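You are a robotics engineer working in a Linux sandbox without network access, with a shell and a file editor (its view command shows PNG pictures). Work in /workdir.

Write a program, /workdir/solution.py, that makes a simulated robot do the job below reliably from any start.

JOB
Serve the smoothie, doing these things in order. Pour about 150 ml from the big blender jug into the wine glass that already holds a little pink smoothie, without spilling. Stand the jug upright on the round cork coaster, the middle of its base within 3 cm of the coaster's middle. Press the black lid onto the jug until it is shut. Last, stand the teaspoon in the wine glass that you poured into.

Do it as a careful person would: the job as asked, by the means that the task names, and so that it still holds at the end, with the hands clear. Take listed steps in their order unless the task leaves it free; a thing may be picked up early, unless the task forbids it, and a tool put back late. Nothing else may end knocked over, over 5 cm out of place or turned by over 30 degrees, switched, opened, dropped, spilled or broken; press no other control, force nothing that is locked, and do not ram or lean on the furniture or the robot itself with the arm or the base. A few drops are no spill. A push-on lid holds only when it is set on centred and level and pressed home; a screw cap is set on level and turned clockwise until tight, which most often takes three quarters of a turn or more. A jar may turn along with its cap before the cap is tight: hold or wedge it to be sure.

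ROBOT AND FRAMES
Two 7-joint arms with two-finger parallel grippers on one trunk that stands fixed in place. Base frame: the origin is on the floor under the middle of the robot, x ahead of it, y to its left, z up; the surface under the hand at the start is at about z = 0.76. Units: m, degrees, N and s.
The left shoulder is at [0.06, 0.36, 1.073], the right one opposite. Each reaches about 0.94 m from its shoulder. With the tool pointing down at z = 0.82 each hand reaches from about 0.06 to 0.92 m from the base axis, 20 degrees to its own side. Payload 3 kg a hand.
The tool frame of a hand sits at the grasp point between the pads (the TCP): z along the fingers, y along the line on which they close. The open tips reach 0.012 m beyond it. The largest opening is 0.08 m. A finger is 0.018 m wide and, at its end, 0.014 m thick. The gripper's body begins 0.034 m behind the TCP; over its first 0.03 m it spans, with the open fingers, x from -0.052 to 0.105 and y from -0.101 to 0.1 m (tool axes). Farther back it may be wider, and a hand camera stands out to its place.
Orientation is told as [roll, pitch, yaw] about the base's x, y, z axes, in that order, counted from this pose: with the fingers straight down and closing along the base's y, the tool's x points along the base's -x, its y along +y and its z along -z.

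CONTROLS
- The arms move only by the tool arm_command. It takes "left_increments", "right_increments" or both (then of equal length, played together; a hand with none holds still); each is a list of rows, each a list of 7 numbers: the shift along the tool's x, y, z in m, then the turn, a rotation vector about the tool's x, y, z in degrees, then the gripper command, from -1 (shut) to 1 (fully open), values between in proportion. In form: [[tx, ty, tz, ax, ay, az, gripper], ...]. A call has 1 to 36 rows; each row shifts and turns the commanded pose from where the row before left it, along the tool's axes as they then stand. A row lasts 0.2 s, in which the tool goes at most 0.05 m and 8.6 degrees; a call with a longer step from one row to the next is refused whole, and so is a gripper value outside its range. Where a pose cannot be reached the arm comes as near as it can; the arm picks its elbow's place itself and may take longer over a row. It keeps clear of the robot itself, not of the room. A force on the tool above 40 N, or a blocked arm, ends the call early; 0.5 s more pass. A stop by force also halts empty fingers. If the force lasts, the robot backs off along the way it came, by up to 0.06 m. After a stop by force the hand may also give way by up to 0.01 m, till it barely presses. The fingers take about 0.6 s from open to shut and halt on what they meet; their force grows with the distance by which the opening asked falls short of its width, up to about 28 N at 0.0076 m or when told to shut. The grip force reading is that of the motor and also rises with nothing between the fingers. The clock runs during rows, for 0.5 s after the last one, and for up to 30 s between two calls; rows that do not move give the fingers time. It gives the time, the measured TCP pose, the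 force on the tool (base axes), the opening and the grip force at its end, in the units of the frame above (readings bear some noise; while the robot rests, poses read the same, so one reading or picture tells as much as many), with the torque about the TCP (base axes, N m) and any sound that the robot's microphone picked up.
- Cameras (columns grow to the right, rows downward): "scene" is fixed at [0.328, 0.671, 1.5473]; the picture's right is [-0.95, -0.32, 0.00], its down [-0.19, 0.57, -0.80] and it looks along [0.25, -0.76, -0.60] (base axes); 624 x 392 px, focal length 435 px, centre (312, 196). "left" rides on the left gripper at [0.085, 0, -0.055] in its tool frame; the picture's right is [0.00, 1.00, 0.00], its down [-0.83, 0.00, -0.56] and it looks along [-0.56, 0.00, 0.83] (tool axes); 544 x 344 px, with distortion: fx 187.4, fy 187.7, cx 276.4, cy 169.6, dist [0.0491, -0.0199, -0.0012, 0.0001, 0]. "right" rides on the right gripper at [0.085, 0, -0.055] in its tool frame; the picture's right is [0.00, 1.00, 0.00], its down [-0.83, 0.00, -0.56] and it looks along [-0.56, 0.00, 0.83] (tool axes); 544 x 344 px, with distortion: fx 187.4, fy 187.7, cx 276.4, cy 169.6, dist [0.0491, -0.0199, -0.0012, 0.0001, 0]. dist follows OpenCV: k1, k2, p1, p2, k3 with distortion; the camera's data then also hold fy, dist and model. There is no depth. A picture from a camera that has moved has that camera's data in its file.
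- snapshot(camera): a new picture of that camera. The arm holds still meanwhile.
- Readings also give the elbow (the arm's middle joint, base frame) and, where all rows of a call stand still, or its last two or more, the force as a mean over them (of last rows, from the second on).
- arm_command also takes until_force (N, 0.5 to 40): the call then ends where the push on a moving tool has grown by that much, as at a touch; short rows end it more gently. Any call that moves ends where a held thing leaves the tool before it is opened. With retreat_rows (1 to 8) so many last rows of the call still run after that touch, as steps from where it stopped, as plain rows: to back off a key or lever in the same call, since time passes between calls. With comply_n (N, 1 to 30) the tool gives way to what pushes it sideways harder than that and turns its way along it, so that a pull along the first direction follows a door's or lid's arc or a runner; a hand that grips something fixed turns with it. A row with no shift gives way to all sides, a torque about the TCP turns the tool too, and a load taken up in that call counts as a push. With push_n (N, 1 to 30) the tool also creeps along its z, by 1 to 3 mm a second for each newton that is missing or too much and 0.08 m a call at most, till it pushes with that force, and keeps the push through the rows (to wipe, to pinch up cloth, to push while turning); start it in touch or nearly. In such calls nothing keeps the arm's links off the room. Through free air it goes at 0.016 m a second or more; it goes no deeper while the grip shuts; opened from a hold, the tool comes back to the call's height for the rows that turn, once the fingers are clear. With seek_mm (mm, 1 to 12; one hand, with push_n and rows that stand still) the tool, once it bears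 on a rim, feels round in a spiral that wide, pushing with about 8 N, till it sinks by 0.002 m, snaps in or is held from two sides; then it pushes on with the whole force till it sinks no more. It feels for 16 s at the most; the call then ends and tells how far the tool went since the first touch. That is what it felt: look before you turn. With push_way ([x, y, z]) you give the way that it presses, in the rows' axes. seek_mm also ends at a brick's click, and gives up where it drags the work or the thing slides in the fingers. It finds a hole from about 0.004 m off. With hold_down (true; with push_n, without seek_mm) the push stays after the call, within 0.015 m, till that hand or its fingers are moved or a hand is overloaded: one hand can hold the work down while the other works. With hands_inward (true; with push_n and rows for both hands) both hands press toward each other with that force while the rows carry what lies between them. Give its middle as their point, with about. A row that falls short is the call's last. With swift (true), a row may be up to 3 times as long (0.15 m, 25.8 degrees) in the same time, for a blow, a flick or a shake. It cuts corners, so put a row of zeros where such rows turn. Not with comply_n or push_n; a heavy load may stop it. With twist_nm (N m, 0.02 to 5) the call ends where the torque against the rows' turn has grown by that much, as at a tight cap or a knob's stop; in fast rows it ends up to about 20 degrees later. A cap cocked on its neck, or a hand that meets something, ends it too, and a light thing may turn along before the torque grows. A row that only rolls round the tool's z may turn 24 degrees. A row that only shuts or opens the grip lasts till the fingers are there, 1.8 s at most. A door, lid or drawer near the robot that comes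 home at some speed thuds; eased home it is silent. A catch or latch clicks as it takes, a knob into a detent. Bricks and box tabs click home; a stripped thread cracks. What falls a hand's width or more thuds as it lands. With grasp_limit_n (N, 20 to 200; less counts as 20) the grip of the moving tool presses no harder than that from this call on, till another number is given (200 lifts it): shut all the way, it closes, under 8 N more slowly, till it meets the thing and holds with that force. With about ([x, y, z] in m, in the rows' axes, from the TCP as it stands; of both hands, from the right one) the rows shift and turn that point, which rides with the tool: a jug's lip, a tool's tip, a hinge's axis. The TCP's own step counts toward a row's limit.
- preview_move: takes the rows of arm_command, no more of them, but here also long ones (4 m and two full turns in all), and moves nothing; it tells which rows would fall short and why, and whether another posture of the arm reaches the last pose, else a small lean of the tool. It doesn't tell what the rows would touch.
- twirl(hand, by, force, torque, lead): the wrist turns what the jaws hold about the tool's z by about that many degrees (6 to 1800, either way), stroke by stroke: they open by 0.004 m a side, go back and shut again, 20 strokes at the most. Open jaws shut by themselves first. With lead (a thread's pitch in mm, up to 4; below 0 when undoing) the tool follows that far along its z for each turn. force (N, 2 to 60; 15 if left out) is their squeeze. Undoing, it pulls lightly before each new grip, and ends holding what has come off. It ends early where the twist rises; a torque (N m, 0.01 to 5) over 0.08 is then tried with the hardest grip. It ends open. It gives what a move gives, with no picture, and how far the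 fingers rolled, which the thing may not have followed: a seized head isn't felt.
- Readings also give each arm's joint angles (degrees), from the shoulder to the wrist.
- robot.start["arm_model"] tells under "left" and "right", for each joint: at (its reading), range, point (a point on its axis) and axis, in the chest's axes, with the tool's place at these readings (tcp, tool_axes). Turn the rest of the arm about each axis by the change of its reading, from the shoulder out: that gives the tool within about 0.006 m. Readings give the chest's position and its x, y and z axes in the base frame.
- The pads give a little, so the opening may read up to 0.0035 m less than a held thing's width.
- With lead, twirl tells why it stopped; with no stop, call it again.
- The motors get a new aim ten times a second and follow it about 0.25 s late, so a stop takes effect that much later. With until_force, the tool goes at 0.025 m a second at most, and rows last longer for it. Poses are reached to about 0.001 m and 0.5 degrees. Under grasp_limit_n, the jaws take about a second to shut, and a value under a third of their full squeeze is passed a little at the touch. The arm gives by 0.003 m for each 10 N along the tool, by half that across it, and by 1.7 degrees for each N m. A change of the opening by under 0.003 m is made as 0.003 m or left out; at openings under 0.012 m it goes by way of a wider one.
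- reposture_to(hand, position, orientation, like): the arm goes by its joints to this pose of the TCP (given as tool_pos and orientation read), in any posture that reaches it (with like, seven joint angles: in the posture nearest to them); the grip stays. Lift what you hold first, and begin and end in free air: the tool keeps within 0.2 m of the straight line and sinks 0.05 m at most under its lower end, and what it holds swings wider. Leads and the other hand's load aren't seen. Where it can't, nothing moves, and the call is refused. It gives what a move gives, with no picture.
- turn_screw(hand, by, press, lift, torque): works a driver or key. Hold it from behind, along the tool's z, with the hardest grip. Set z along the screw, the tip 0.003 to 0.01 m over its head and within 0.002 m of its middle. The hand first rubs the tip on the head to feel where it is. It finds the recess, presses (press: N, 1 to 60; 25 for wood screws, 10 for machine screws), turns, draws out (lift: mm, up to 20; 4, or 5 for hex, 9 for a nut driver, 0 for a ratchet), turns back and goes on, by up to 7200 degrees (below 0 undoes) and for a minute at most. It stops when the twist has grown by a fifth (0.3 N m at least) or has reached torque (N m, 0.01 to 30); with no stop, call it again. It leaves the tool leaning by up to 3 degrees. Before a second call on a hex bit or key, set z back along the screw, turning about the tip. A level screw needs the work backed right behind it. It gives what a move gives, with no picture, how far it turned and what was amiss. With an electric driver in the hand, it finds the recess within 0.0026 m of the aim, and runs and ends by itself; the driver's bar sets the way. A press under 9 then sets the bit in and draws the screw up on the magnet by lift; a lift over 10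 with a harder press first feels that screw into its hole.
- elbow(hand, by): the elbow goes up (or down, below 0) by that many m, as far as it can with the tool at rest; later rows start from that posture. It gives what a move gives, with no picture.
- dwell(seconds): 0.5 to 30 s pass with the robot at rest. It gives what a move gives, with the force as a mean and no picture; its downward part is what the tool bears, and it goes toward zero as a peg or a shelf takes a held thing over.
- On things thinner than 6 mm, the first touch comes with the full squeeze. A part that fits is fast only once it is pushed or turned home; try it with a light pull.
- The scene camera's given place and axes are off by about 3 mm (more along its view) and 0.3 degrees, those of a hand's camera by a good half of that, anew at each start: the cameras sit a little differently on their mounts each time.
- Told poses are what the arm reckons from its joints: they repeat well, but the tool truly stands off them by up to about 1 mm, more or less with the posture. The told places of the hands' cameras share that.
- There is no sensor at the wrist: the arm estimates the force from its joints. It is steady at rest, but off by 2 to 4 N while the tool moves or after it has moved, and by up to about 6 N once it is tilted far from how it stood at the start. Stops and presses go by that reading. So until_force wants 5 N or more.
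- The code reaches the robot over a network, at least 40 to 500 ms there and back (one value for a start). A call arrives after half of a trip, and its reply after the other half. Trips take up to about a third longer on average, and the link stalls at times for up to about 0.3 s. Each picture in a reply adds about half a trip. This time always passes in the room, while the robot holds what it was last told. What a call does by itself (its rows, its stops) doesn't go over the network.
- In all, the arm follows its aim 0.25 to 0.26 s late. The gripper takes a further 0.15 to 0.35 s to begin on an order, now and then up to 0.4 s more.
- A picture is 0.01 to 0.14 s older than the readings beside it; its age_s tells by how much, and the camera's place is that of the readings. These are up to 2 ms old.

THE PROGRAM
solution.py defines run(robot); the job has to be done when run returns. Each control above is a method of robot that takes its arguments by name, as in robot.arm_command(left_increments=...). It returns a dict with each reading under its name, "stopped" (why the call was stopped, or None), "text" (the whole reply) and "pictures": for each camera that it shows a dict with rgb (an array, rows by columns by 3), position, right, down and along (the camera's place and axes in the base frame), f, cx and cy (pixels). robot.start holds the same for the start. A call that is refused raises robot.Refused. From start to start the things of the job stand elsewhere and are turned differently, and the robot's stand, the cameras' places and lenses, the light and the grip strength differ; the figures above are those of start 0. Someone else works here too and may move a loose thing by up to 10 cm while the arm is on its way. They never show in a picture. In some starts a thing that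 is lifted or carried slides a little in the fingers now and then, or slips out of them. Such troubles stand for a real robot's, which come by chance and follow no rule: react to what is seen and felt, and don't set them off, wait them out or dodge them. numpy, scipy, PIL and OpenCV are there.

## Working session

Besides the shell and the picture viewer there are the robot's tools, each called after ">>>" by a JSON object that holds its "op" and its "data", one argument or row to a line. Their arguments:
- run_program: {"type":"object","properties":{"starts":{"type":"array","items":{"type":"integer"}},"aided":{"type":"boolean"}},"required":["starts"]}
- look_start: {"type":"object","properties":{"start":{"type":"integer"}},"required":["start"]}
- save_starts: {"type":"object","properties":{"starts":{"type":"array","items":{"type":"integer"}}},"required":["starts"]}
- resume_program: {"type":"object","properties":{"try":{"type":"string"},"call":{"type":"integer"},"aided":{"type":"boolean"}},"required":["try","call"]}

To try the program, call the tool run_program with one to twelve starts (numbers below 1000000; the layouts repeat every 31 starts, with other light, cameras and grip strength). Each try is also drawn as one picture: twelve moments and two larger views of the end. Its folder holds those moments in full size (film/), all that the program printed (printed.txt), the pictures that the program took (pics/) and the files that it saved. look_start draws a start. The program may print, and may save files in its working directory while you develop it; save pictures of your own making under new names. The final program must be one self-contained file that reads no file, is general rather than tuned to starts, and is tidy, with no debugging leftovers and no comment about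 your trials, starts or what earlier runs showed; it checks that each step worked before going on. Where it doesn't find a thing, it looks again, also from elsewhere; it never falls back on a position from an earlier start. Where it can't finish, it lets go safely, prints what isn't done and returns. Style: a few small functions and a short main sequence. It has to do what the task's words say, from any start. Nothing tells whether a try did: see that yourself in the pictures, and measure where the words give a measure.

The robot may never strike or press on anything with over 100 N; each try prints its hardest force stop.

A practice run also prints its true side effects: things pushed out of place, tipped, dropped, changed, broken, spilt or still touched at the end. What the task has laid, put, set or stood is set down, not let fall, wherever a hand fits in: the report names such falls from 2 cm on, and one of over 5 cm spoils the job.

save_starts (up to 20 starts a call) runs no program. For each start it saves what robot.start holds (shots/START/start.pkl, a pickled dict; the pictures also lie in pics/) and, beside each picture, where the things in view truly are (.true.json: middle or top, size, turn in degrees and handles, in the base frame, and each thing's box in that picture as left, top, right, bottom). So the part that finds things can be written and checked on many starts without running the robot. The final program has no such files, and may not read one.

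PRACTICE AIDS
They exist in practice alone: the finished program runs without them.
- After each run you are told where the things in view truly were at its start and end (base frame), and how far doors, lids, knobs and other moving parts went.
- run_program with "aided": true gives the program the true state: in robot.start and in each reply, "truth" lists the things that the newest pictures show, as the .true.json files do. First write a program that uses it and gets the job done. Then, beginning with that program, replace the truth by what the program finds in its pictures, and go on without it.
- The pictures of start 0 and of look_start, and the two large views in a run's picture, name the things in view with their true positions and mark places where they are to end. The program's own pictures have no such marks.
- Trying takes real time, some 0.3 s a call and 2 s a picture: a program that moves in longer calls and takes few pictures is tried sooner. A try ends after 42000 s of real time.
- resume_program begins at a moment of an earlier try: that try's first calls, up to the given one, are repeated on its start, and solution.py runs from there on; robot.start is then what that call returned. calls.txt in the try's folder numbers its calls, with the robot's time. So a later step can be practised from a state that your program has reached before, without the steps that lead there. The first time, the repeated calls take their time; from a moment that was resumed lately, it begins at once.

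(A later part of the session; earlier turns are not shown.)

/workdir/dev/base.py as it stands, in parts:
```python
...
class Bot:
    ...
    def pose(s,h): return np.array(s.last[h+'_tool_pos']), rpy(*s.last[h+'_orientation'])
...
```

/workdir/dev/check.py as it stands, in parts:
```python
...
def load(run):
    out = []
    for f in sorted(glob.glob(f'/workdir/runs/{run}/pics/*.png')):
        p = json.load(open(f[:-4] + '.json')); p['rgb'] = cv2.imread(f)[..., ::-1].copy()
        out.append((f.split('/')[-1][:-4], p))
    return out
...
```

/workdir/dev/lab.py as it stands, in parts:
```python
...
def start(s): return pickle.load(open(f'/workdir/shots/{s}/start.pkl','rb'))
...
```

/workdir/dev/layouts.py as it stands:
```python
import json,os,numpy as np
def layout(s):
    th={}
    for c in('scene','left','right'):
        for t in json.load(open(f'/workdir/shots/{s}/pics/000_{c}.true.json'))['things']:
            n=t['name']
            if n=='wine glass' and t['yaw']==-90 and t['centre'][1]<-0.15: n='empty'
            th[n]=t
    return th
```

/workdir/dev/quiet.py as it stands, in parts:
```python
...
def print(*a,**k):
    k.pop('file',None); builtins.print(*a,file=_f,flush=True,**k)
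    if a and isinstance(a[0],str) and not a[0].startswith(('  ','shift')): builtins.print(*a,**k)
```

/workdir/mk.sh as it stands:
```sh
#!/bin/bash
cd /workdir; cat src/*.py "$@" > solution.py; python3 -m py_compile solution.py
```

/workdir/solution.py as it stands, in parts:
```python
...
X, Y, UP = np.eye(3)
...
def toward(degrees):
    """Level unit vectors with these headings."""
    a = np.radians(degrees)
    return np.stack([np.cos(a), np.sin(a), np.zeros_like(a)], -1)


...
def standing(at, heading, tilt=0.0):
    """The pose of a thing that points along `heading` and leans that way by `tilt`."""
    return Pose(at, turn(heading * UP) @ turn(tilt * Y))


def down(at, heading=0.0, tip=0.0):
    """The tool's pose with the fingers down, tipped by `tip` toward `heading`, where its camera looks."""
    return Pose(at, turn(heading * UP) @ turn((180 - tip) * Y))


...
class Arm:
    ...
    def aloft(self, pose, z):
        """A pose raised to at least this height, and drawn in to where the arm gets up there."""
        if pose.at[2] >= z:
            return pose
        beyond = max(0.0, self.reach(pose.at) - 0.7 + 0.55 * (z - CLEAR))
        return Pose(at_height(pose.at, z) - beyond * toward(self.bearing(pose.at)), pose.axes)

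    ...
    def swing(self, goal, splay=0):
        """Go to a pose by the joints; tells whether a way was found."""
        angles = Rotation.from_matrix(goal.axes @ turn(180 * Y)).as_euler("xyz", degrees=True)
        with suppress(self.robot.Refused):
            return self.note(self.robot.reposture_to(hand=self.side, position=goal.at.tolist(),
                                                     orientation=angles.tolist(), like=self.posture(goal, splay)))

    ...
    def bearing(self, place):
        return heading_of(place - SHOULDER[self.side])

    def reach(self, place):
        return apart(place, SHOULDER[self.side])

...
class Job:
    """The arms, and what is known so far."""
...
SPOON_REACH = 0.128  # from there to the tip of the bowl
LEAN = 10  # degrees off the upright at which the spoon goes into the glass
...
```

View /workdir/runs/060_start312/film.png

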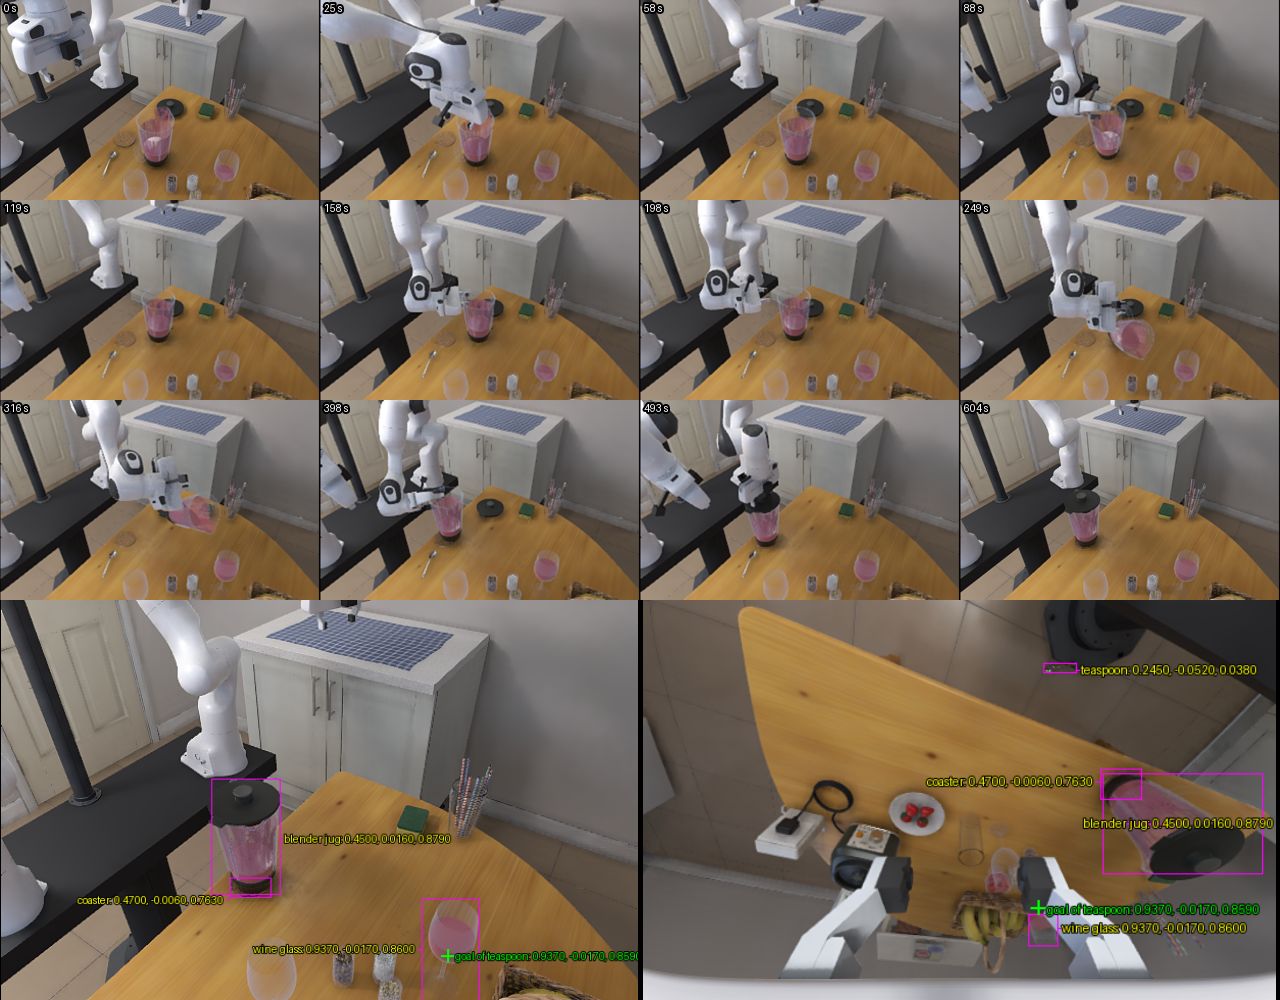

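View /workdir/runs/060_start321/film.png

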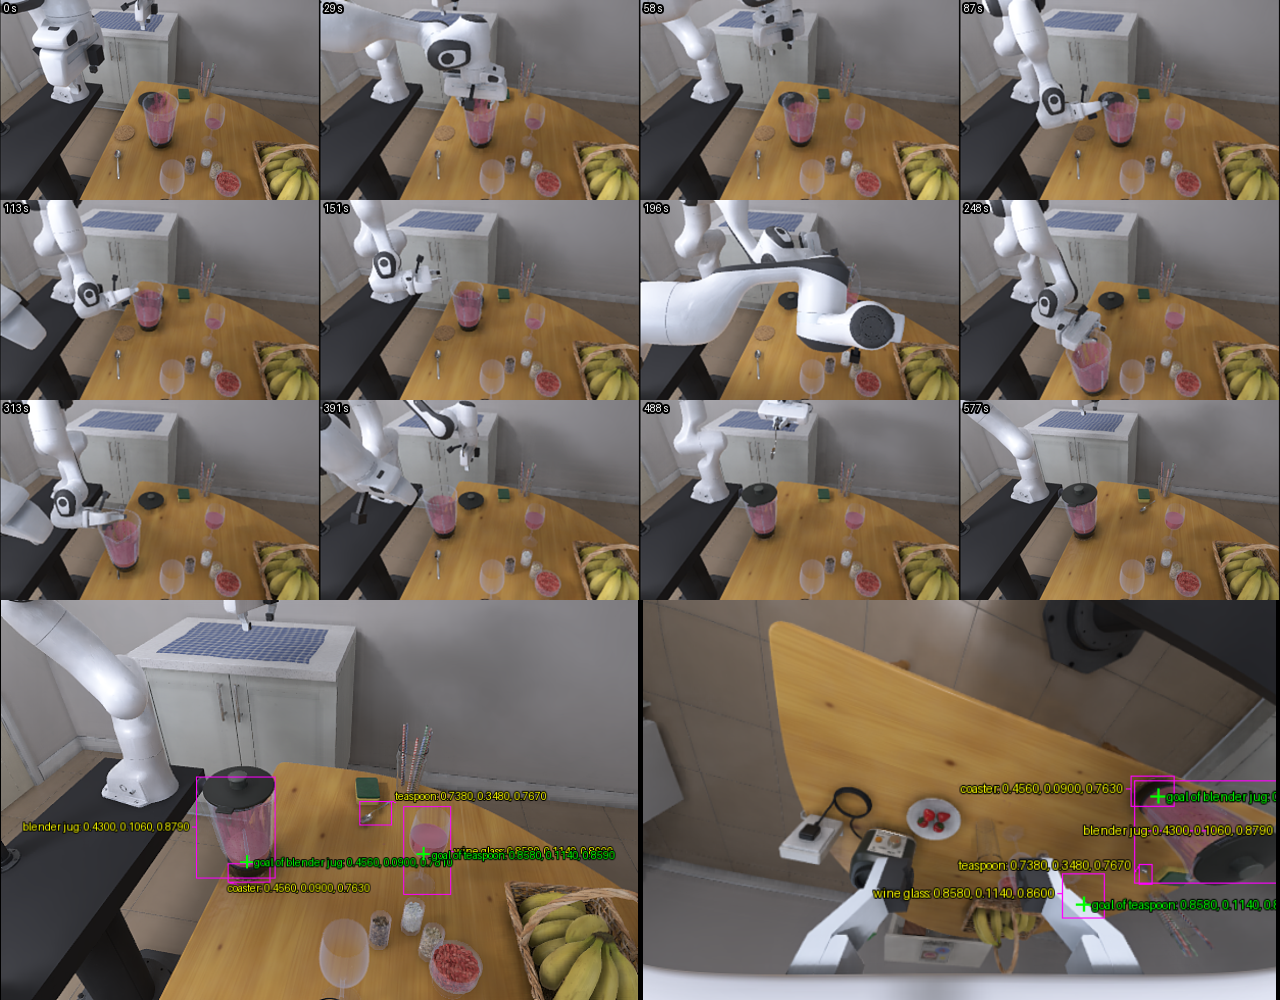

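```bash
cd /workdir; sed -n 258,285p runs/060_start312/calls.txt | tr '\n' ';'; python3 - <<'EOF'
import cv2, numpy as np, json
fs=['060_start312/pics/294_right','060_start312/pics/300_right','060_start312/pics/308_right','060_start312/pics/311_right','060_start321/pics/250_right','060_start321/pics/276_left','060_start321/pics/279_left','060_start321/pics/287_left']
ims=[]
for f in fs:
    im=cv2.imread(f'runs/{f}.png'); cv2.putText(im,f[4:],(3,14),0,0.5,(0,255,255),1); ims.append(im)
    p=json.load(open(f'runs/{f}.json')); print(f,p['position'],p['along'])
cv2.imwrite('v/a.png', np.vstack([np.hstack(ims[i:i+2]) for i in range(0,8,2)]))
EOF
```

```text
258 521.1 s arm_command;259 521.2 s snapshot;260 523.0 s arm_command;261 527.2 s arm_command;262 528.6 s arm_command;263 532.4 s arm_command;264 534.0 s arm_command;265 535.5 s arm_command;266 541.1 s arm_command;267 541.2 s snapshot;268 543.9 s arm_command;269 546.9 s reposture_to;270 547.0 s snapshot;271 549.6 s reposture_to;272 549.7 s snapshot;273 552.6 s reposture_to;274 552.7 s snapshot;275 555.2 s reposture_to;276 555.3 s snapshot;277 557.4 s reposture_to;278 558.2 s arm_command;279 558.3 s snapshot;280 558.7 s snapshot;281 559.1 s snapshot;282 560.9 s reposture_to;283 561.0 s snapshot;284 564.5 s reposture_to;285 564.6 s snapshot;060_start312/pics/294_right [0.3196, -0.509, 1.2756] [0.5267, 0.1942, -0.8276]
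060_start312/pics/300_right [0.4575, -0.1304, 0.93] [0.3509, -0.439, -0.8271]
060_start312/pics/308_right [0.4004, -0.1062, 0.9294] [0.1761, -0.5334, -0.8273]
060_start312/pics/311_right [0.2563, -0.395, 1.376] [0.5509, 0.1009, -0.8284]
060_start321/pics/250_right [0.4223, -0.028, 0.9296] [0.4372, -0.3538, -0.8268]
060_start321/pics/276_left [0.8537, 0.1156, 1.2367] [-0.0512, 0.0143, -0.9986]
060_start321/pics/279_left [0.8771, 0.1033, 1.0764] [-0.0518, 0.0141, -0.9985]
060_start321/pics/287_left [0.3259, 0.5393, 1.2555] [0.5626, -0.4579, -0.6884]
```

View /workdir/v/a.png

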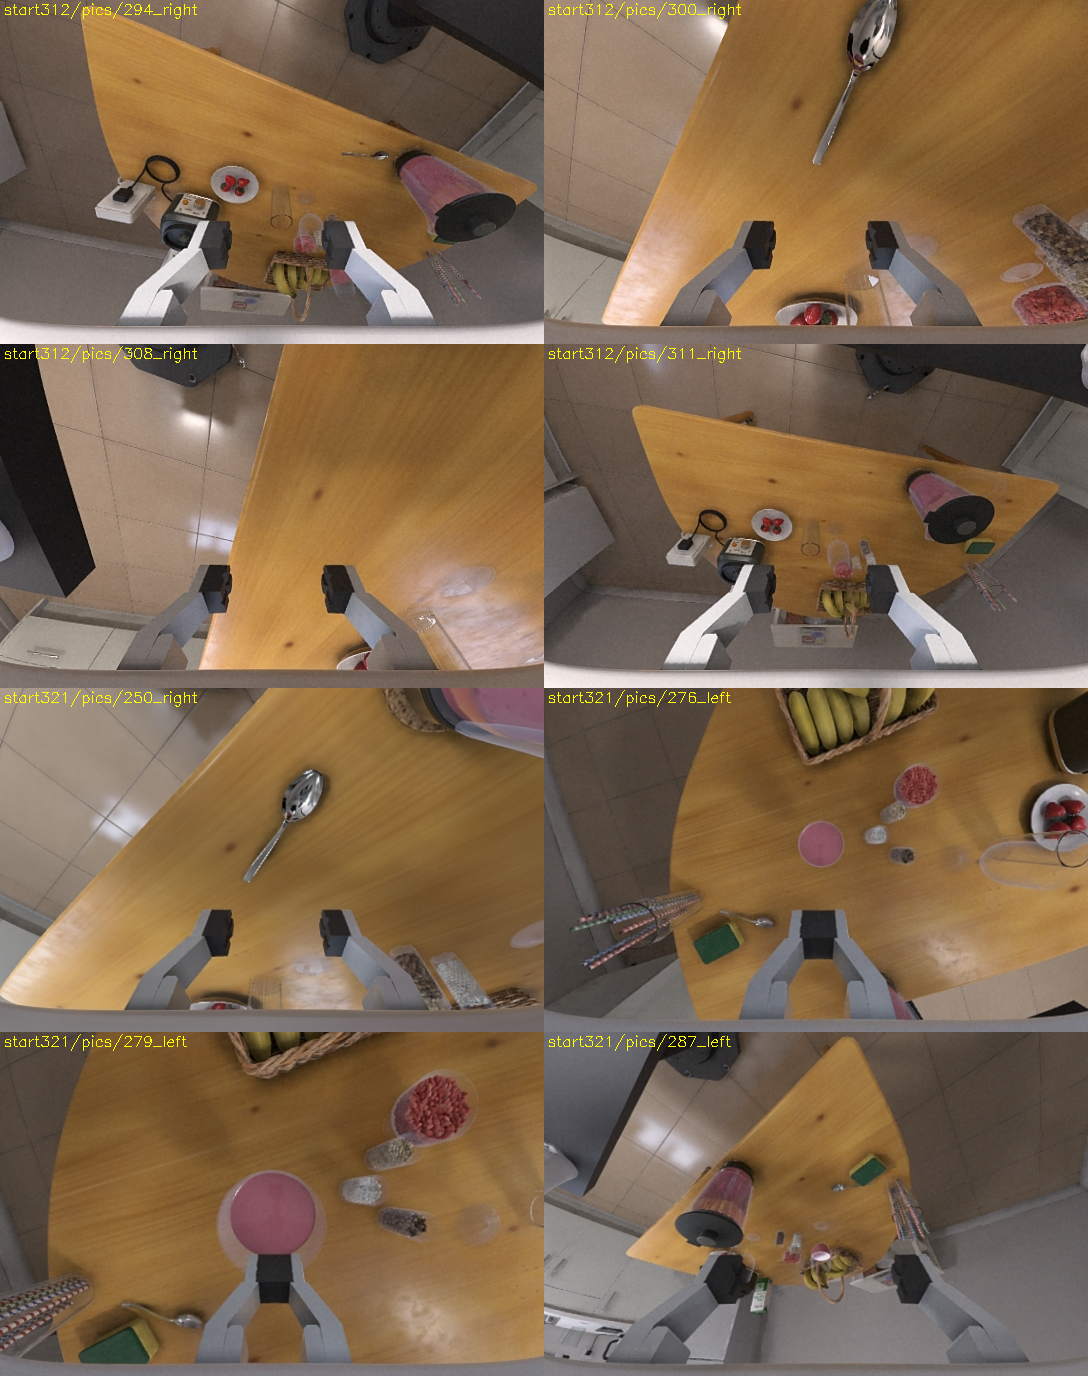

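```bash
cd /workdir; cat dev/log.py dev/quiet.py dev/x9.py; cat dev/lab.py
```

```text
# ---- practice only: logging
import pickle, sys, traceback
np.set_printoptions(precision=4, suppress=True, linewidth=200)
LOG=[]; ARMS={}; NCALL=[0]
def _stack(): return '>'.join(f.name for f in traceback.extract_stack() if f.name not in('<module>','_stack','call','look','run','_run','<lambda>','<listcomp>') and 'solution' in f.filename)
class Spy:
    def __init__(s,r): s.r=r; s.start=r.start; s.Refused=r.Refused; s.last=r.start
    def __getattr__(s,n):
        def call(**kw):
            NCALL[0]+=1
            try: r=getattr(s.r,n)(**kw)
            except s.r.Refused as e: print('REFUSED',NCALL[0],n,e,str(kw)[:0]); raise
            s.last={**s.last,**r}
            if n=='snapshot':
                p=r['pictures'][kw['camera']]; p['truth']=r.get('truth'); p['n']=NCALL[0]
                LOG.append(dict(n=NCALL[0],cam=kw['camera'],where=_stack(),r={k:v for k,v in s.last.items() if k not in('pictures','text','arm_model')},pic={k:v for k,v in p.items() if k!='rgb'},shift=ARMS[kw['camera']].shift if kw['camera'] in ARMS else None,hold=None if 'left' not in ARMS or ARMS['left'].hold is None else (ARMS['left'].hold.at,ARMS['left'].hold.axes)))
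            elif n!='preview_move':
                h=kw.get('hand') or ('right' if 'right_increments' in kw else 'left')
                print('  %3d %5.1f'%(NCALL[0],r['time']),_stack(),h[0],len(kw.get(h+'_increments',[])),'p',r[h+'_tool_pos'],'q',[round(x) for x in r[h+'_joint angles']],'F',r[h+'_contact_force'],'w',r[h+'_gripper_width'],r[h+'_gripper_force'],r.get('stopped') and 'STOP '+r['stopped'][:70] or '',r.get('heard') and 'HEARD %s'%r['heard'] or '')
            return r
        return call
_init=Arm.__init__
def _i(s,robot,side): _init(s,robot,side); ARMS[side]=s; print('shift',side,s.shift)
Arm.__init__=_i
_run=run
def run(robot):
    try: _run(Spy(robot))
    except Exception as e: print('FAILED',repr(e)); traceback.print_exc(file=sys.stdout)
    finally: pickle.dump(LOG,open('log.pkl','wb'))
FIT=[0]
def believed(pose,fit,least):
    FIT[0]=fit; name=sys._getframe(1).f_code.co_name; p=pose[0] if isinstance(pose,tuple) else pose
    print('      %s fit %.2f'%(name,fit),'' if fit>least else 'NO',p.at.round(3),'%.0f'%p.heading)
    return pose if fit>least else None

import builtins
_f=open('full.txt','w')
def print(*a,**k):
    k.pop('file',None); builtins.print(*a,file=_f,flush=True,**k)
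    if a and isinstance(a[0],str) and not a[0].startswith(('  ','shift')): builtins.print(*a,**k)

def _job(robot):
    global camera_shift
    camera_shift=lambda *a: np.zeros(3)
    robot.start={**robot.start,'pictures':{'left':None,'right':None}}
    job=Job(robot)
    for a in job.arms: a.opening=0 if a.width<0.045 else a.width
    return job
def _run(robot):
    job=_job(robot); job.right.park(); job.jug=true_jug([job.right.look()])
    print('spoon',attempt(stand_spoon,job))
import sys,pickle,json,glob,os; sys.path.insert(0,'/workdir/dev')
import numpy as np, cv2
np.set_printoptions(precision=4, suppress=True, linewidth=200)
from cam import tile
from layouts import layout
def src(*names):
    return ''.join(open(f).read() for n in names for f in sorted(glob.glob(f'/workdir/src/{n}*.py')))
def start(s): return pickle.load(open(f'/workdir/shots/{s}/start.pkl','rb'))
def canvas(v,k=2): return cv2.resize(v.picture['rgb'][...,::-1],None,fx=k,fy=k,interpolation=cv2.INTER_CUBIC)
def dots(im,v,P,col=(0,255,0),k=2,r=1):
    for u in v.pixels(np.asarray(P,float).reshape(-1,3)):
        if np.all(np.abs(u)<3000): cv2.circle(im,tuple(int(round(a)) for a in (u+0.5)*k-0.5),r,col,-1)
    return im
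def start_view(G,st,h):
    from scipy.spatial.transform import Rotation
    P=G['Pose'](st[h+'_tool_pos'],Rotation.from_euler('xyz',st[h+'_orientation'],degrees=True).as_matrix()@np.diag([-1.,1,-1])); w=st[h+'_gripper_width']
    v=G['View'](st['pictures'][h],P.axes@G['camera_shift'](st['pictures'][h],P,w)); v.hide_gripper(P,w); return v
def load_run(name):
    d=f'/workdir/runs/{name}'; L=pickle.load(open(d+'/log.pkl','rb'))
    F=sorted(f for f in glob.glob(d+'/pics/*.png') if not os.path.basename(f).startswith('000'))
    F=F[len(F)-len(L):]
    for e,f in zip(L,F):
        assert e['cam'] in f,(f,e['cam']); e['file']=f; e['run']=name
    return L
def pose_of(G,r,h):
    from scipy.spatial.transform import Rotation
    return G['Pose'](r[h+'_tool_pos'],Rotation.from_euler('xyz',r[h+'_orientation'],degrees=True).as_matrix()@np.diag([-1.,1,-1]))
def view_of(G,e,hide=True):
    p=dict(e['pic']); p['rgb']=cv2.imread(e['file'])[...,::-1]; h=e['cam']
    if h=='scene': return G['View'](p)
    P=pose_of(G,e['r'],h); v=G['View'](p,P.axes@e['shift']); v.tool=P
    if hide: v.hide_gripper(P,e['r'][h+'_gripper_width'])
    return v
def grid(ims,cols,out='a'):
    h=max(i.shape[0] for i in ims); w=max(i.shape[1] for i in ims); M=np.zeros((-(-len(ims)//cols)*h,cols*w,3),np.uint8)
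    for k,i in enumerate(ims): r,c=divmod(k,cols); M[r*h:r*h+i.shape[0],c*w:c*w+i.shape[1]]=i
    cv2.imwrite(f'/workdir/v/{out}.png',M)
def label(im,t):
    im=np.ascontiguousarray(im); cv2.putText(im,str(t),(3,14),0,0.5,(0,255,255),1); return im
```

```bash
cd /workdir; cp solution.py /tmp/final_v1.py; cat > dev/x26.py <<'EOF'

def _run(robot):
    print('START', robot.start['text'][:900])
    global camera_shift
    camera_shift=lambda *a: np.zeros(3)
    robot.start={**robot.start,'pictures':{'left':None,'right':None}}
    job=Job(robot); left,right=job.arms
    left.opening=0
    print('W', left.width, left.pose.at, left.pose.heading)
    r=robot.snapshot(camera='left'); print('T', [t for t in r.get('truth') if 'spoon' in str(t)])
    r=robot.snapshot(camera='scene'); print('T', [t for t in r.get('truth') if 'spoon' in str(t)])
    glass=standing([0.858,0.114,0.76],0)
    tip = np.interp(left.reach(glass.at), [0.74, 0.95], [10, 57])
    heading = left.bearing(glass.at)
    along = down(glass.at, heading, LEAN).axes[:, 2]
    goal = down(glass.at + 0.3 * UP - SPOON_REACH * along, heading + 180, -tip) + -(tip - 10) / 800 * toward(left.bearing(glass.at))
    r=left.swing(left.aloft(goal,1.25)); print('R', r['text'][:900])
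    r=robot.snapshot(camera='scene'); print('T', [t for t in r.get('truth') if 'spoon' in str(t)])
EOF
./mk.sh dev/log.py dev/x26.py
```

```text
(no output)
```

>>> {"op": "resume_program", "data": {
  "try": "060_start321",
  "call": 229,
  "aided": true
}}

```text
start 321: the program ran to its end; ended at 494 s after 4 calls; force stops 0; side effects: none; picture: runs/061_start321/film.png
truly, at the start (base frame, m): blender jug middle [0.636, 0.045, 0.873], turned 90.0 degrees; wine glass middle [0.858, 0.114, 0.86], turned 79.0 degrees; coaster middle [0.456, 0.09, 0.763], turned -115.0 degrees; teaspoon middle [0.488, -0.084, 0.767], turned 111.0 degrees; blender lid middle [0.528, 0.342, 0.782], turned -90.0 degrees; wine glass middle [0.725, -0.195, 0.86], turned -90.0 degrees; paper straw middle [0.795, 0.485, 0.868], turned 145.0 degrees
truly, at the end (base frame, m): blender jug middle [0.43, 0.106, 0.879], turned -21.0 degrees; wine glass middle [0.858, 0.114, 0.86], turned 79.0 degrees; coaster middle [0.456, 0.09, 0.763], turned -115.0 degrees; teaspoon middle [0.685, 0.361, 0.786], turned -115.0 degrees; blender lid middle [0.459, 0.087, 1.0], turned -90.0 degrees
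truly, parts that move: blender speed dial turns from 0 (shut) to 90 (open) degrees: 0 at the start, 0 to 0 on the way, 0 at the end
START time: 491.9
left_tool_pos: [0.692, 0.1654, 1.2497]
left_orientation: [-0.1, 0.2, -62.5]
left_contact_force: [-0.5, -0.8, -0.8]
left_moment: [-0.25, -0.25, -0.1]
left_gripper_width: 0.0019
left_gripper_force: 34.6
left_joint angles: [52.8, 34.7, -61.1, 58.0, 30.4, 101.8, -59.1]
left_elbow: [0.246, 0.234, 1.3101]
right_tool_pos: [0.4, -0.4793, 1.2196]
right_orientation: [-0.1, 0.2, 20.1]
right_contact_force: [0.9, 1.3, -0.7]
right_moment: [-0.19, 0.19, -0.09]
right_gripper_width: 0.0475
right_gripper_force: 0.1
right_joint angles: [-18.3, -35.6, -0.7, 130.6, -0.6, 85.1, -39.0]
right_elbow: [-0.051, -0.3239, 1.378]
left joints allow a turn about the tool's z of: [160.0, -180.0]
chest position: [0.0001, 0.0002, 1.0731]
chest axes: [[1.0, 0.0, -0.0001], [0.0, 1.0, 0.0], [0.0001, 0.0, 1.0]]
shift left [0. 0. 0.]
shift right [0. 0. 0.]
W 0.0019 [0.692  0.1654 1.2497] -62.49965093450405
T [{'name': 'teaspoon', 'centre': [0.692, 0.151, 1.192], 'size': [0.14, 0.029, 0.014], 'yaw': -66.0, 'tilt': 90, 'foot_top_z': [1.122, 1.262], 'handles': [[0.69, 0.158, 1.21]]}]
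T [{'name': 'teaspoon', 'centre': [0.692, 0.151, 1.192], 'size': [0.14, 0.029, 0.014], 'yaw': -66.0, 'tilt': 90, 'foot_top_z': [1.122, 1.262], 'handles': [[0.69, 0.158, 1.21]]}]
    3 493.8 swing l 0 p [0.7015, 0.1802, 1.2411] q [49, 36, -59, 56, 29, 102, -66] F [2.0, -1.2, -0.7] w 0.0 26.8 STOP stopped (left hand): the held thing left the tool; the commanded pose  HEARD thud
R time: 493.8
left_tool_pos: [0.7015, 0.1802, 1.2411]
left_orientation: [-0.1, 2.1, -68.8]
left_contact_force: [2.0, -1.2, -0.7]
left_moment: [-0.13, 0.35, 0.01]
left_gripper_width: 0.0
left_gripper_force: 26.8
left_joint angles: [49.4, 36.0, -58.7, 55.9, 28.9, 102.5, -66.1]
left_elbow: [0.2571, 0.239, 1.3041]
right_tool_pos: [0.4005, -0.479, 1.2196]
right_orientation: [-0.1, 0.2, 20.1]
right_contact_force: [0.3, 1.1, 0.3]
right_moment: [-0.21, 0.07, -0.19]
right_gripper_width: 0.0475
right_gripper_force: 0.1
right_joint angles: [-18.3, -35.6, -0.7, 130.6, -0.6, 85.1, -39.0]
right_elbow: [-0.051, -0.3239, 1.378]
chest position: [0.0007, 0.0004, 1.073]
chest axes: [[1.0, 0.0, -0.0005], [0.0, 1.0, -0.0003], [0.0005, 0.0003, 1.0]]
heard: thud
stopped (left hand): the held thing left the tool; the commanded pose is now the measured one
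T [{'name': 'teaspoon', 'centre': [0.686, 0.362, 0.786], 'size': [0.14, 0.029, 0.014], 'yaw': -115.0, 'tilt': 26, 'foot_top_z': [0.751, 0.82], 'handles': [[0.694, 0.379, 0.792]]}]
```

```bash
cd /workdir; grep -h "hand_over_spoon>take>" runs/05[3-8]*/full.txt | awk '{print $(NF-1), $NF}' | tr '\n' ';'; echo; grep -h "take_spoon>take>" runs/05[3-8]*/full.txt | awk '{print $(NF-1), $NF}' | tr '\n' ';'; echo; grep -l "left the tool" runs/*/full.txt runs/*/printed.txt | tr '\n' ' '; echo; grep -H "left the tool" runs/0[3-6]*/full.txt | cut -c1-260; echo; grep -A32 "take_spoon>take>" runs/058_start248/full.txt | cut -c1-230
```

```text
0.0032 28.2;0.0085 23.4;0.0093 28.6;0.0092 32.2;0.0095 39.2;0.0094 27.4;0.0036 31.0;0.0092 42.1;0.0035 38.9;0.0093 21.4;0.0094 27.0;0.0094 40.9;0.0092 39.7;
0.0048 28.6;0.002 27.8;0.0053 23.2;0.0053 29.4;0.0059 32.2;0.0053 38.7;0.0056 27.2;0.0022 31.3;0.005 42.4;0.002 38.9;0.0052 21.1;0.0055 27.3;0.0052 41.1;0.0056 39.2;
runs/037_start11/full.txt runs/039_start33/full.txt runs/042_start65/full.txt runs/042_start70/full.txt runs/042_start92/full.txt runs/045_start65/full.txt runs/046_start65/full.txt runs/048_start65/full.txt runs/049_start65/full.txt runs/053_start191/full.txt runs/019_start0/printed.txt runs/024_start8/printed.txt runs/037_start11/printed.txt runs/039_start33/printed.txt runs/042_start65/printed.txt runs/045_start65/printed.txt runs/049_start65/printed.txt runs/053_start191/printed.txt runs/059_start336/printed.txt runs/061_start321/printed.txt 
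runs/037_start11/full.txt:   83 140.8 attempt>pour>pick_up_tipped>carry>go>command l 24 p [0.5256, 0.1317, 0.9516] q [79, 12, -36, 145, -110, 67, -34] F [-1.4, 2.9, 1.3] w 0.0 33.4 STOP stopped in row 9 (left hand): the held thing left the tool; the comman 
runs/037_start11/full.txt:Trouble: the left hand was stopped in row 9 (left hand): the held thing left the tool; the commanded pose is now the measured one.
runs/039_start33/full.txt:  193 352.8 attempt>stand_spoon>hand_over_spoon>come>rise>go>command r 11 p [0.4975, -0.1533, 0.9801] q [16, -4, 10, 138, 1, 46, 61] F [1.9, -0.1, 2.2] w 0.0 21.1 STOP stopped in row 6 (right hand): the held thing left the tool; the c
runs/039_start33/full.txt:Trouble: the right hand was stopped in row 6 (right hand): the held thing left the tool; the commanded pose is now the measured one.
runs/042_start65/full.txt:   97 225.5 attempt>pour>pour_dashes>dash>command l 19 p [0.7067, 0.2321, 1.1191] q [51, 17, -27, 109, -80, 68, -113] F [0.7, 1.1, -14.6] w 0.0 19.5 STOP stopped in row 19 (left hand): the held thing left the tool; the comma 
runs/042_start65/full.txt:Trouble: the pouring hand was stopped in row 19 (left hand): the held thing left the tool; the commanded pose is now the measured one.
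runs/042_start70/full.txt:  236 400.2 attempt>recover>put_back>carry_over>carry>go>command l 14 p [0.6104, 0.1043, 1.2143] q [32, 30, 18, 79, -80, 126, -180] F [-3.1, -4.7, 1.5] w 0.0 14.8 STOP stopped in row 6 (left hand): the held thing left the tool; the co
runs/042_start92/full.txt:  107 216.9 attempt>recover>put_back>carry_over>carry>go>command l 1 p [0.5465, 0.0582, 1.1389] q [52, 5, 0, 130, -105, 91, 2] F [3.0, -1.5, -15.9] w 0.0 29.5 STOP stopped in row 1 (left hand): the held thing left the tool; the comman
runs/045_start65/full.txt:  150 366.0 attempt>stand_jug>pick_up_upright>carry>go>command l 1 p [0.4506, 0.1558, 1.1399] q [55, -28, -5, 159, -107, 75, -9] F [-1.0, 0.1, 2.3] w 0.0 20.9 STOP stopped in row 1 (left hand): the held thing left the tool; the comman
runs/045_start65/full.txt:Trouble: the left hand was stopped in row 1 (left hand): the held thing left the tool; the commanded pose is now the measured one.
runs/046_start65/full.txt:   18 378.1 command l 1 p [0.4496, 0.1538, 1.1058] q [56, -23, -5, 160, -107, 76, -3] F [-0.8, 2.1, 3.0] w 0.0173 0.0 STOP stopped in row 1 (left hand): the held thing left the tool; the comman HEARD thud
runs/048_start65/full.txt:   17 381.5 command l 4 p [0.4613, 0.1541, 0.9455] q [56, 8, -5, 156, -111, 83, 23] F [0.2, 0.2, 4.3] w 0.0 21.0 STOP stopped in row 4 (left hand): the held thing left the tool; the comman 
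runs/049_start65/full.txt:   31 406.1 _cycle>set_down>lower_over>carry>go>command l 1 p [0.4931, 0.1617, 0.9536] q [56, 19, -6, 148, -109, 98, 33] F [-3.3, 3.7, -1.7] w 0.0 17.8 STOP stopped in row 1 (left hand): the held thing left the tool; the comman 
runs/049_start65/full.txt:FAILED Failed('the left hand was stopped in row 1 (left hand): the held thing left the tool; the commanded pose is now the measured one')
runs/053_start191/full.txt:  218 425.5 attempt>stand_spoon>hand_over_spoon>come>rise>go>command r 11 p [0.5566, -0.3201, 0.8873] q [-6, 10, 10, 138, -3, 33, -198] F [-0.5, -0.4, -0.5] w 0.0 20.1 STOP stopped in row 4 (right hand): the held thing left the tool;
runs/053_start191/full.txt:Trouble: the right hand was stopped in row 4 (right hand): the held thing left the tool; the commanded pose is now the measured one.

  204 471.8 attempt>stand_spoon>take_spoon>take>jaws>command r 1 p [0.4114, -0.1723, 0.7742] q [20, 18, 6, 154, -12, 8, 52] F [1.0, 1.6, -0.2] w 0.0056 39.2  
  205 475.5 attempt>stand_spoon>hand_over_spoon>come>rise>go>command r 11 p [0.4108, -0.1716, 1.1803] q [15, -30, 11, 132, 5, 78, 38] F [0.4, 2.4, -2.2] w 0.0056 39.1  
  206 480.1 attempt>stand_spoon>hand_over_spoon>come>swing r 0 p [0.5201, 0.0002, 1.1801] q [68, -13, -33, 127, 49, 37, -80] F [3.0, -0.4, 0.4] w 0.0056 38.8  
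  207 481.3 attempt>stand_spoon>hand_over_spoon>come>go>command r 2 p [0.5203, -0.0002, 1.1496] q [69, -11, -35, 129, 55, 35, -86] F [2.7, 0.2, 0.8] w 0.0056 39.0  
  208 482.7 attempt>stand_spoon>hand_over_spoon>jaws>command l 1 p [0.4, 0.4799, 1.2199] q [-18, -36, -1, 131, 0, 85, -39] F [-0.2, 0.7, -0.3] w 0.0396 0.0  
  209 486.3 attempt>stand_spoon>hand_over_spoon>come>swing l 0 p [0.5367, 0.0948, 1.2092] q [69, -12, -54, 120, 59, 72, 73] F [0.8, -1.7, 2.8] w 0.0396 0.1  
  210 487.9 attempt>stand_spoon>hand_over_spoon>go>command l 4 p [0.5271, 0.0422, 1.1831] q [72, -8, -51, 121, 64, 67, 71] F [1.5, 0.7, 1.8] w 0.0396 0.1  
  211 489.3 attempt>stand_spoon>hand_over_spoon>take>jaws>command l 1 p [0.5272, 0.0424, 1.1833] q [72, -8, -51, 121, 64, 67, 71] F [2.1, 0.4, 1.9] w 0.0092 39.7  
  212 491.3 attempt>stand_spoon>hand_over_spoon>let_go>jaws>command r 1 p [0.5194, -0.0001, 1.1496] q [69, -11, -34, 129, 55, 35, -86] F [2.3, 0.8, -0.3] w 0.0477 0.0  
  213 492.9 attempt>stand_spoon>hand_over_spoon>let_go>go>command r 4 p [0.5107, -0.0535, 1.194] q [63, -21, -33, 132, 44, 40, -79] F [2.7, 0.6, -0.3] w 0.0477 0.0  
  214 494.8 attempt>stand_spoon>hand_over_spoon>go>command l 5 p [0.528, 0.1923, 1.2436] q [62, -21, -55, 119, 48, 79, 77] F [1.9, -1.3, 2.2] w 0.0092 38.6  
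  215 498.1 attempt>stand_spoon>hand_over_spoon>park>come>swing r 0 p [0.3999, -0.4801, 1.2201] q [-18, -36, -1, 130, 0, 85, -39] F [1.7, 2.4, -0.6] w 0.0477 0.1  
REFUSED 216 reposture_to it found no way there; nothing moved 
REFUSED 217 reposture_to it found no way there; nothing moved 
  218 503.5 attempt>stand_spoon>close_in>approach>come>go>command l 20 p [0.6711, 0.1067, 1.2501] q [60, 36, -65, 58, 33, 102, -60] F [-1.5, -0.5, 0.3] w 0.0092 39.0  
  219 507.3 attempt>stand_spoon>close_in>approach>come>swing l 0 p [0.6712, 0.1071, 1.2506] q [32, -1, -9, 105, 0, 41, -180] F [0.2, -0.1, 1.1] w 0.0092 38.9  
  220 509.5 attempt>stand_spoon>close_in>approach>come>go>command l 6 p [0.7965, 0.0573, 1.1847] q [25, 26, -4, 78, 2, 41, -182] F [0.6, -0.2, 1.1] w 0.0092 39.2  
  221 510.7 attempt>stand_spoon>close_in>approach>go>command l 2 p [0.7961, 0.0565, 1.1463] q [25, 27, -3, 82, 2, 36, -181] F [-0.2, -1.1, 2.6] w 0.0092 39.7  
      find_glass fit 0.96  [0.844 0.035 0.76 ] 0
  223 515.5 attempt>stand_spoon>go>command l 13 p [0.8229, 0.0418, 1.0113] q [25, 40, -3, 81, 3, 24, -181] F [-0.8, -0.8, 0.4] w 0.0092 39.1  
  224 517.5 attempt>stand_spoon>feel>command l 6 p [0.8232, 0.043, 0.9861] q [24, 42, -2, 82, 3, 22, -182] F [-0.7, 0.1, 1.7] w 0.0092 39.3  
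  226 519.6 attempt>stand_spoon>let_go>jaws>command l 1 p [0.8232, 0.0431, 0.9864] q [24, 42, -2, 82, 3, 22, -182] F [-0.7, 0.1, 2.1] w 0.0403 0.1  
  227 521.3 attempt>stand_spoon>let_go>go>command l 4 p [0.7876, 0.0584, 1.0437] q [24, 30, -2, 92, 2, 23, -182] F [-0.3, -0.5, 1.0] w 0.0403 0.1  
  228 522.7 attempt>stand_spoon>jaws>command l 1 p [0.7877, 0.0585, 1.0438] q [24, 30, -1, 92, 2, 23, -182] F [-0.7, -0.6, 1.3] w 0.0799 0.0  
  230 525.7 attempt>stand_spoon>park>come>rise>go>command l 5 p [0.7069, 0.0908, 1.1803] q [25, 8, -3, 105, 1, 33, -181] F [0.0, 0.4, 1.3] w 0.0799 0.0  
  231 529.3 attempt>stand_spoon>park>come>swing l 0 p [0.4007, 0.4796, 1.2195] q [-25, -39, 0, 134, 11, 81, -72] F [0.9, -1.3, 1.0] w 0.0799 0.1  
      find_spoon fit 0.06 NO [0.746 0.384 0.76 ] -196
      find_spoon fit 0.06 NO [ 0.837 -0.251  0.76 ] 26
The smoothie is served.
```

```bash
cd /workdir; cat dev/layouts.py | head -40; cat dev/dry.py
```

```text
import json,os,numpy as np
def layout(s):
    th={}
    for c in('scene','left','right'):
        for t in json.load(open(f'/workdir/shots/{s}/pics/000_{c}.true.json'))['things']:
            n=t['name']
            if n=='wine glass' and t['yaw']==-90 and t['centre'][1]<-0.15: n='empty'
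            th[n]=t
    return th
"""Kinematic dry run of the whole job on a mock robot, with the truth for the finders."""
from lab import *
from kin import Kin
import traceback
G={}; exec(src('00','10','20','30','35','40'),G); globals().update({k:v for k,v in G.items() if not k.startswith('__')})
def seg(a,b,n=6): return a+(b-a)*np.linspace(0,1,n)[:,None]
HB=np.array([[x,y,z] for z in(-0.045,-0.075) for x,ys in((0,np.linspace(-0.075,0.075,5)),(0.08,[0]),(-0.03,[0])) for y in ys])
def bulge(k,P,A):
    inward=A[5]*(1 if k.pt[0][1]<0 else -1); back=unit(P[3]-P[4]); back=unit(A[4]*np.sign(A[4]@back))
    return np.array([P[5]+a*inward+b*back for a,b in((0.04,0),(0.06,0),(0.085,0),(0.085,0.03),(0.08,0.06),(0.07,0.09),(0.06,0.12),(0.045,0.15),(0.03,0.18))])
def balls(k,q,w):
    x,R,P,A=k.fk(q); T=Pose(x,R); fl=x-0.11*R[:,2]
    B=[np.c_[seg(P[1],P[2]),[0.065]*6],np.c_[seg(P[2],P[3],2),[0.065]*2],np.c_[seg(P[3],P[4],8),np.linspace(0.065,0.05,8)],np.c_[seg(P[5],x-0.21*R[:,2],3),[0.048]*3],np.c_[seg(x-0.25*R[:,2],fl,4),[0.046]*4],np.c_[bulge(k,P,A),[0.043]*9],np.c_[T.place(HB),[0.028]*len(HB)]]
    return np.vstack(B)
def where(): return '>'.join([f.name for f in traceback.extract_stack() if f.filename=='<string>' and f.name not in('run','attempt','command','<lambda>','go','<genexpr>')][-4:])
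PART=['upper']*6+['elbow']*2+['fore']*8+['wrist']*3+['flange']*4+['bulge']*9+['hand']*len(HB)
def full(): return [f.name for f in traceback.extract_stack()]
class Mock:
    class Refused(Exception): pass
    def __init__(s,n):
        st=start(n); s.k={h:Kin(st,h) for h in('left','right')}; s.q={h:np.array(st[h+'_joint angles'],float) for h in s.k}; s.w={h:0.08 for h in s.k}
        s.T={h:Pose(*s.k[h].fk(s.q[h])[:2]) for h in s.k}; s.start={**s.reply(),'pictures':{'left':None,'right':None}}; s.notes={}
        L=layout(n); e=np.array(L['empty']['centre']) if 'empty' in L else None; s.L=L
        s.jug=standing(at_height(L['blender jug']['centre'],TABLE)+0.031*Y,90); s.glass=standing(at_height(L['wine glass']['centre'],TABLE),0); s.coaster=standing(at_height(L['coaster']['centre'],TABLE+0.006),0)
        s.spoon=standing(at_height(L['teaspoon']['centre'],TABLE),L['teaspoon']['yaw']+180); d=np.array(json.load(open('/workdir/dev/offsets.json'))[str(n)]); s.d=d
        s.lid=standing(np.array([0.528,0.292,TABLE])+d,0); s.att=None; s.level=A_LITTLE; s.lidon=False
        s.decor=[(np.array([x,y,0])+d,r,h,nm) for x,y,r,h,nm in((0.725,-0.245,0.038,0.2,'empty'),(0.72,-0.345,0.032,0.15,'tall'),(0.778,-0.108,0.02,0.077,'shot'),(0.841,-0.063,0.02,0.077,'shot'),(0.878,-0.116,0.02,0.077,'shot'),(0.915,-0.17,0.043,0.074,'goji'),(0.705,0.375,0.045,0.032,'sponge'),(0.82,0.40,0.07,0.205,'straws'),(0.95,-0.03,0.06,0.12,'basket'))]
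    def things(s): return s.decor+[(s.glass.at,0.038,0.2,'glass')]+([] if s.lidon else [(s.lid.at,0.075,0.022,'lid'),(s.lid.at,0.02,0.045,'knob')])
    def note(s,kind,val):
        k=(kind,where()); s.notes[k]=min(s.notes.get(k,9),val)
    def reply(s,stopped=None):
        r={'stopped':stopped,'heard':'snap'}
        for h in s.k: r[h+'_tool_pos']=s.T[h].at; r[h+'_orientation']=Rotation.from_matrix(s.T[h].axes@turn(180*Y)).as_euler('xyz',degrees=True); r[h+'_gripper_width']=s.w[h]
        return r
    def check(s,h):
        if s.att and s.att[0]==h: s.jug=s.T[h]@s.att[1]
        a,b=(balls(s.k[x],s.q[x],s.w[x]) for x in(h,'left' if h=='right' else 'right'))
        s.note('arms',(np.linalg.norm(a[:,None,:3]-b[:,:3],axis=-1)-a[:,None,3]-b[:,3]).min()); s.note('limit '+h,s.k[h].margin(s.q[h])/100)
        J=s.jug.place(BODY); th=s.things()
        for c,r,top,nm in th:
            dist=lambda P: np.hypot(np.maximum(apart(P,c)-r,0),np.maximum(P[:,2]-TABLE-top,0))
            s.note(h+'-'+nm,(dist(a[:,:3])-a[:,3]).min())
            if s.att and s.att[0]==h: s.note('jug-'+nm,dist(J).min())
        o=b if s.att and s.att[0]==h else a[:-len(HB)] if h=='left' or 'turn_jug' in where() else a
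        if 'take_lid' in full() or 'stand_spoon' in full(): o=a; J=np.vstack([J,s.jug.place(HANDLE[0])]+([s.jug.place(rings([0.075,0.05,0.02],[0.233,0.235,0.256]))] if 'stand_spoon' in full() else []))
        d=(np.linalg.norm(o[:,None,:3]-J,axis=-1)-o[:,None,3]).min(1)
        if 'turn_jug' not in where(): s.note('jug-'+PART[d.argmin()],d.min())
    def arm_command(s,until_force=None,about=None,push_n=None,**kw):
        (h,rows),=[(k.split('_')[0],v) for k,v in kw.items()]; w=where()
        for i,r in enumerate(rows):
            r=np.array(r); c=np.zeros(3) if about is None else np.array(about); R=turn(r[3:6]); T=s.T[h]@Pose(r[:3]+c-R@c,R)
            if until_force and 'set_down' in w and s.jug.place(BODY)[:,2].min()<TABLE+0.003+0.006*(apart(s.jug.at,s.coaster.at)<0.03): return s.reply('touch')
            if until_force and 'press_lid' in w and i>=4: return s.reply('touch')
            q=s.k[h].ik(T.at,T.axes,s.q[h],margin=2)
            if q is None: s.note('IK '+h,-1); s.notes[('at',str((T.at.round(2),s.q[h].round())))]=-1
            else: s.q[h]=q
            s.T[h]=T; s.check(h)
        g=(rows[-1][6]+1)*0.04
        if g<0.001 and s.w[h]>0.039 and 'jaws' in w:
            s.w[h]=0.003 if 'spoon' in w else 0.038 if 'lid' in w else 0.03
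            if 'jug' in w and 'lid' not in w: s.att=(h,s.T[h].inverse()@s.jug)
            if 'lid' in w: s.lidon=True
        elif g>0.001:
            if s.att and s.att[0]==h: s.att=None; s.jug=standing(at_height(s.jug.at,TABLE+0.006*(apart(s.jug.at,s.coaster.at)<0.03)),s.jug.heading)
            s.w[h]=g
        return s.reply()
    def reposture_to(s,hand,position,orientation,like):
        T=Pose(position,Rotation.from_euler('xyz',orientation,degrees=True).as_matrix()@turn(180*Y)); like=np.array(like,float); like[[0,2]]+=np.array([1,-1])*0.4*like[2]*(like[2]>0); q=s.k[hand].ik(T.at,T.axes,like,margin=2,it=200)
        if q is None: s.note('refused '+hand,-0.5); raise s.Refused('no way')
        s.q[hand]=q; s.T[hand]=T; s.check(hand); return s.reply()
class Dummy:
    def hide(s,*a): pass
def setup(m):
    def look(a): a.overviews.append(Dummy()); return Dummy()
    def measure(v,g,l):
        m.level+=0.008; return m.glass,m.level
    def room_map(job):
        th=m.things()+[(m.coaster.at,0.055,0,'')]+[(m.spoon.place(np.array([[x,0,0]]))[0],0.012,0,'') for x in(-0.05,0,0.05)]
        return lambda P: np.min([np.hypot(np.maximum(apart(P,c)-r,0),np.maximum(P[...,2]-TABLE-top,0)) for c,r,top,_ in th]+[np.hypot(np.maximum(P[...,0]-0.40-m.d[0],0),P[...,2]-TABLE)],0).min(-1)
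    Arm.look=look; m.spoonleft=True
    def fs(v,least=None): return None if least else m.spoon
    G.update(camera_shift=lambda *a:np.zeros(3),find_jug=lambda *a:m.jug,fit_jug=lambda *a:(m.jug,1),follow_jug=lambda *a:m.jug,find_glass=lambda *a:m.glass,find_coaster=lambda *a:m.coaster,find_lid=lambda *a:m.lid,find_spoon=fs,
             find_glassware=lambda *a:[at_height(d[0],TABLE) for d in m.decor[:2]],measure_glass=measure,smoothie_at=lambda *a:True,adjust=lambda v,t,p,*a:(p,1),room_map=room_map)
if __name__=='__main__':
    for n in eval(sys.argv[1]):
        m=Mock(n); setup(m); out=[]; G['print']=lambda *a: out.append(' '.join(map(str,a))) if a[0].startswith(('Trouble','Not','PLACE','SPOON')) else None
        run(m); print('==',n,*[o[:16 if o.startswith('SPOON') else 60] for o in out if not o.startswith('PLACE')],sep=' | ')
        for (k,w),v in m.notes.items():
            if v<{'arms':0.011 if 'hand_over' in w else 0.07,'limit left':0.025,'limit right':0.025,'jug-bulge':0.03,'jug-wrist':0.03,'jug-flange':0.03,'jug-fore':0.03}.get(k,0.015) and not(k in('jug-glass',) and v>0.005) and not('knob' in k and 'take_lid' in w) and not('left-lid'==k and 'take_lid' in w): print('     %-12s %.3f %s'%(k,v,w))
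```

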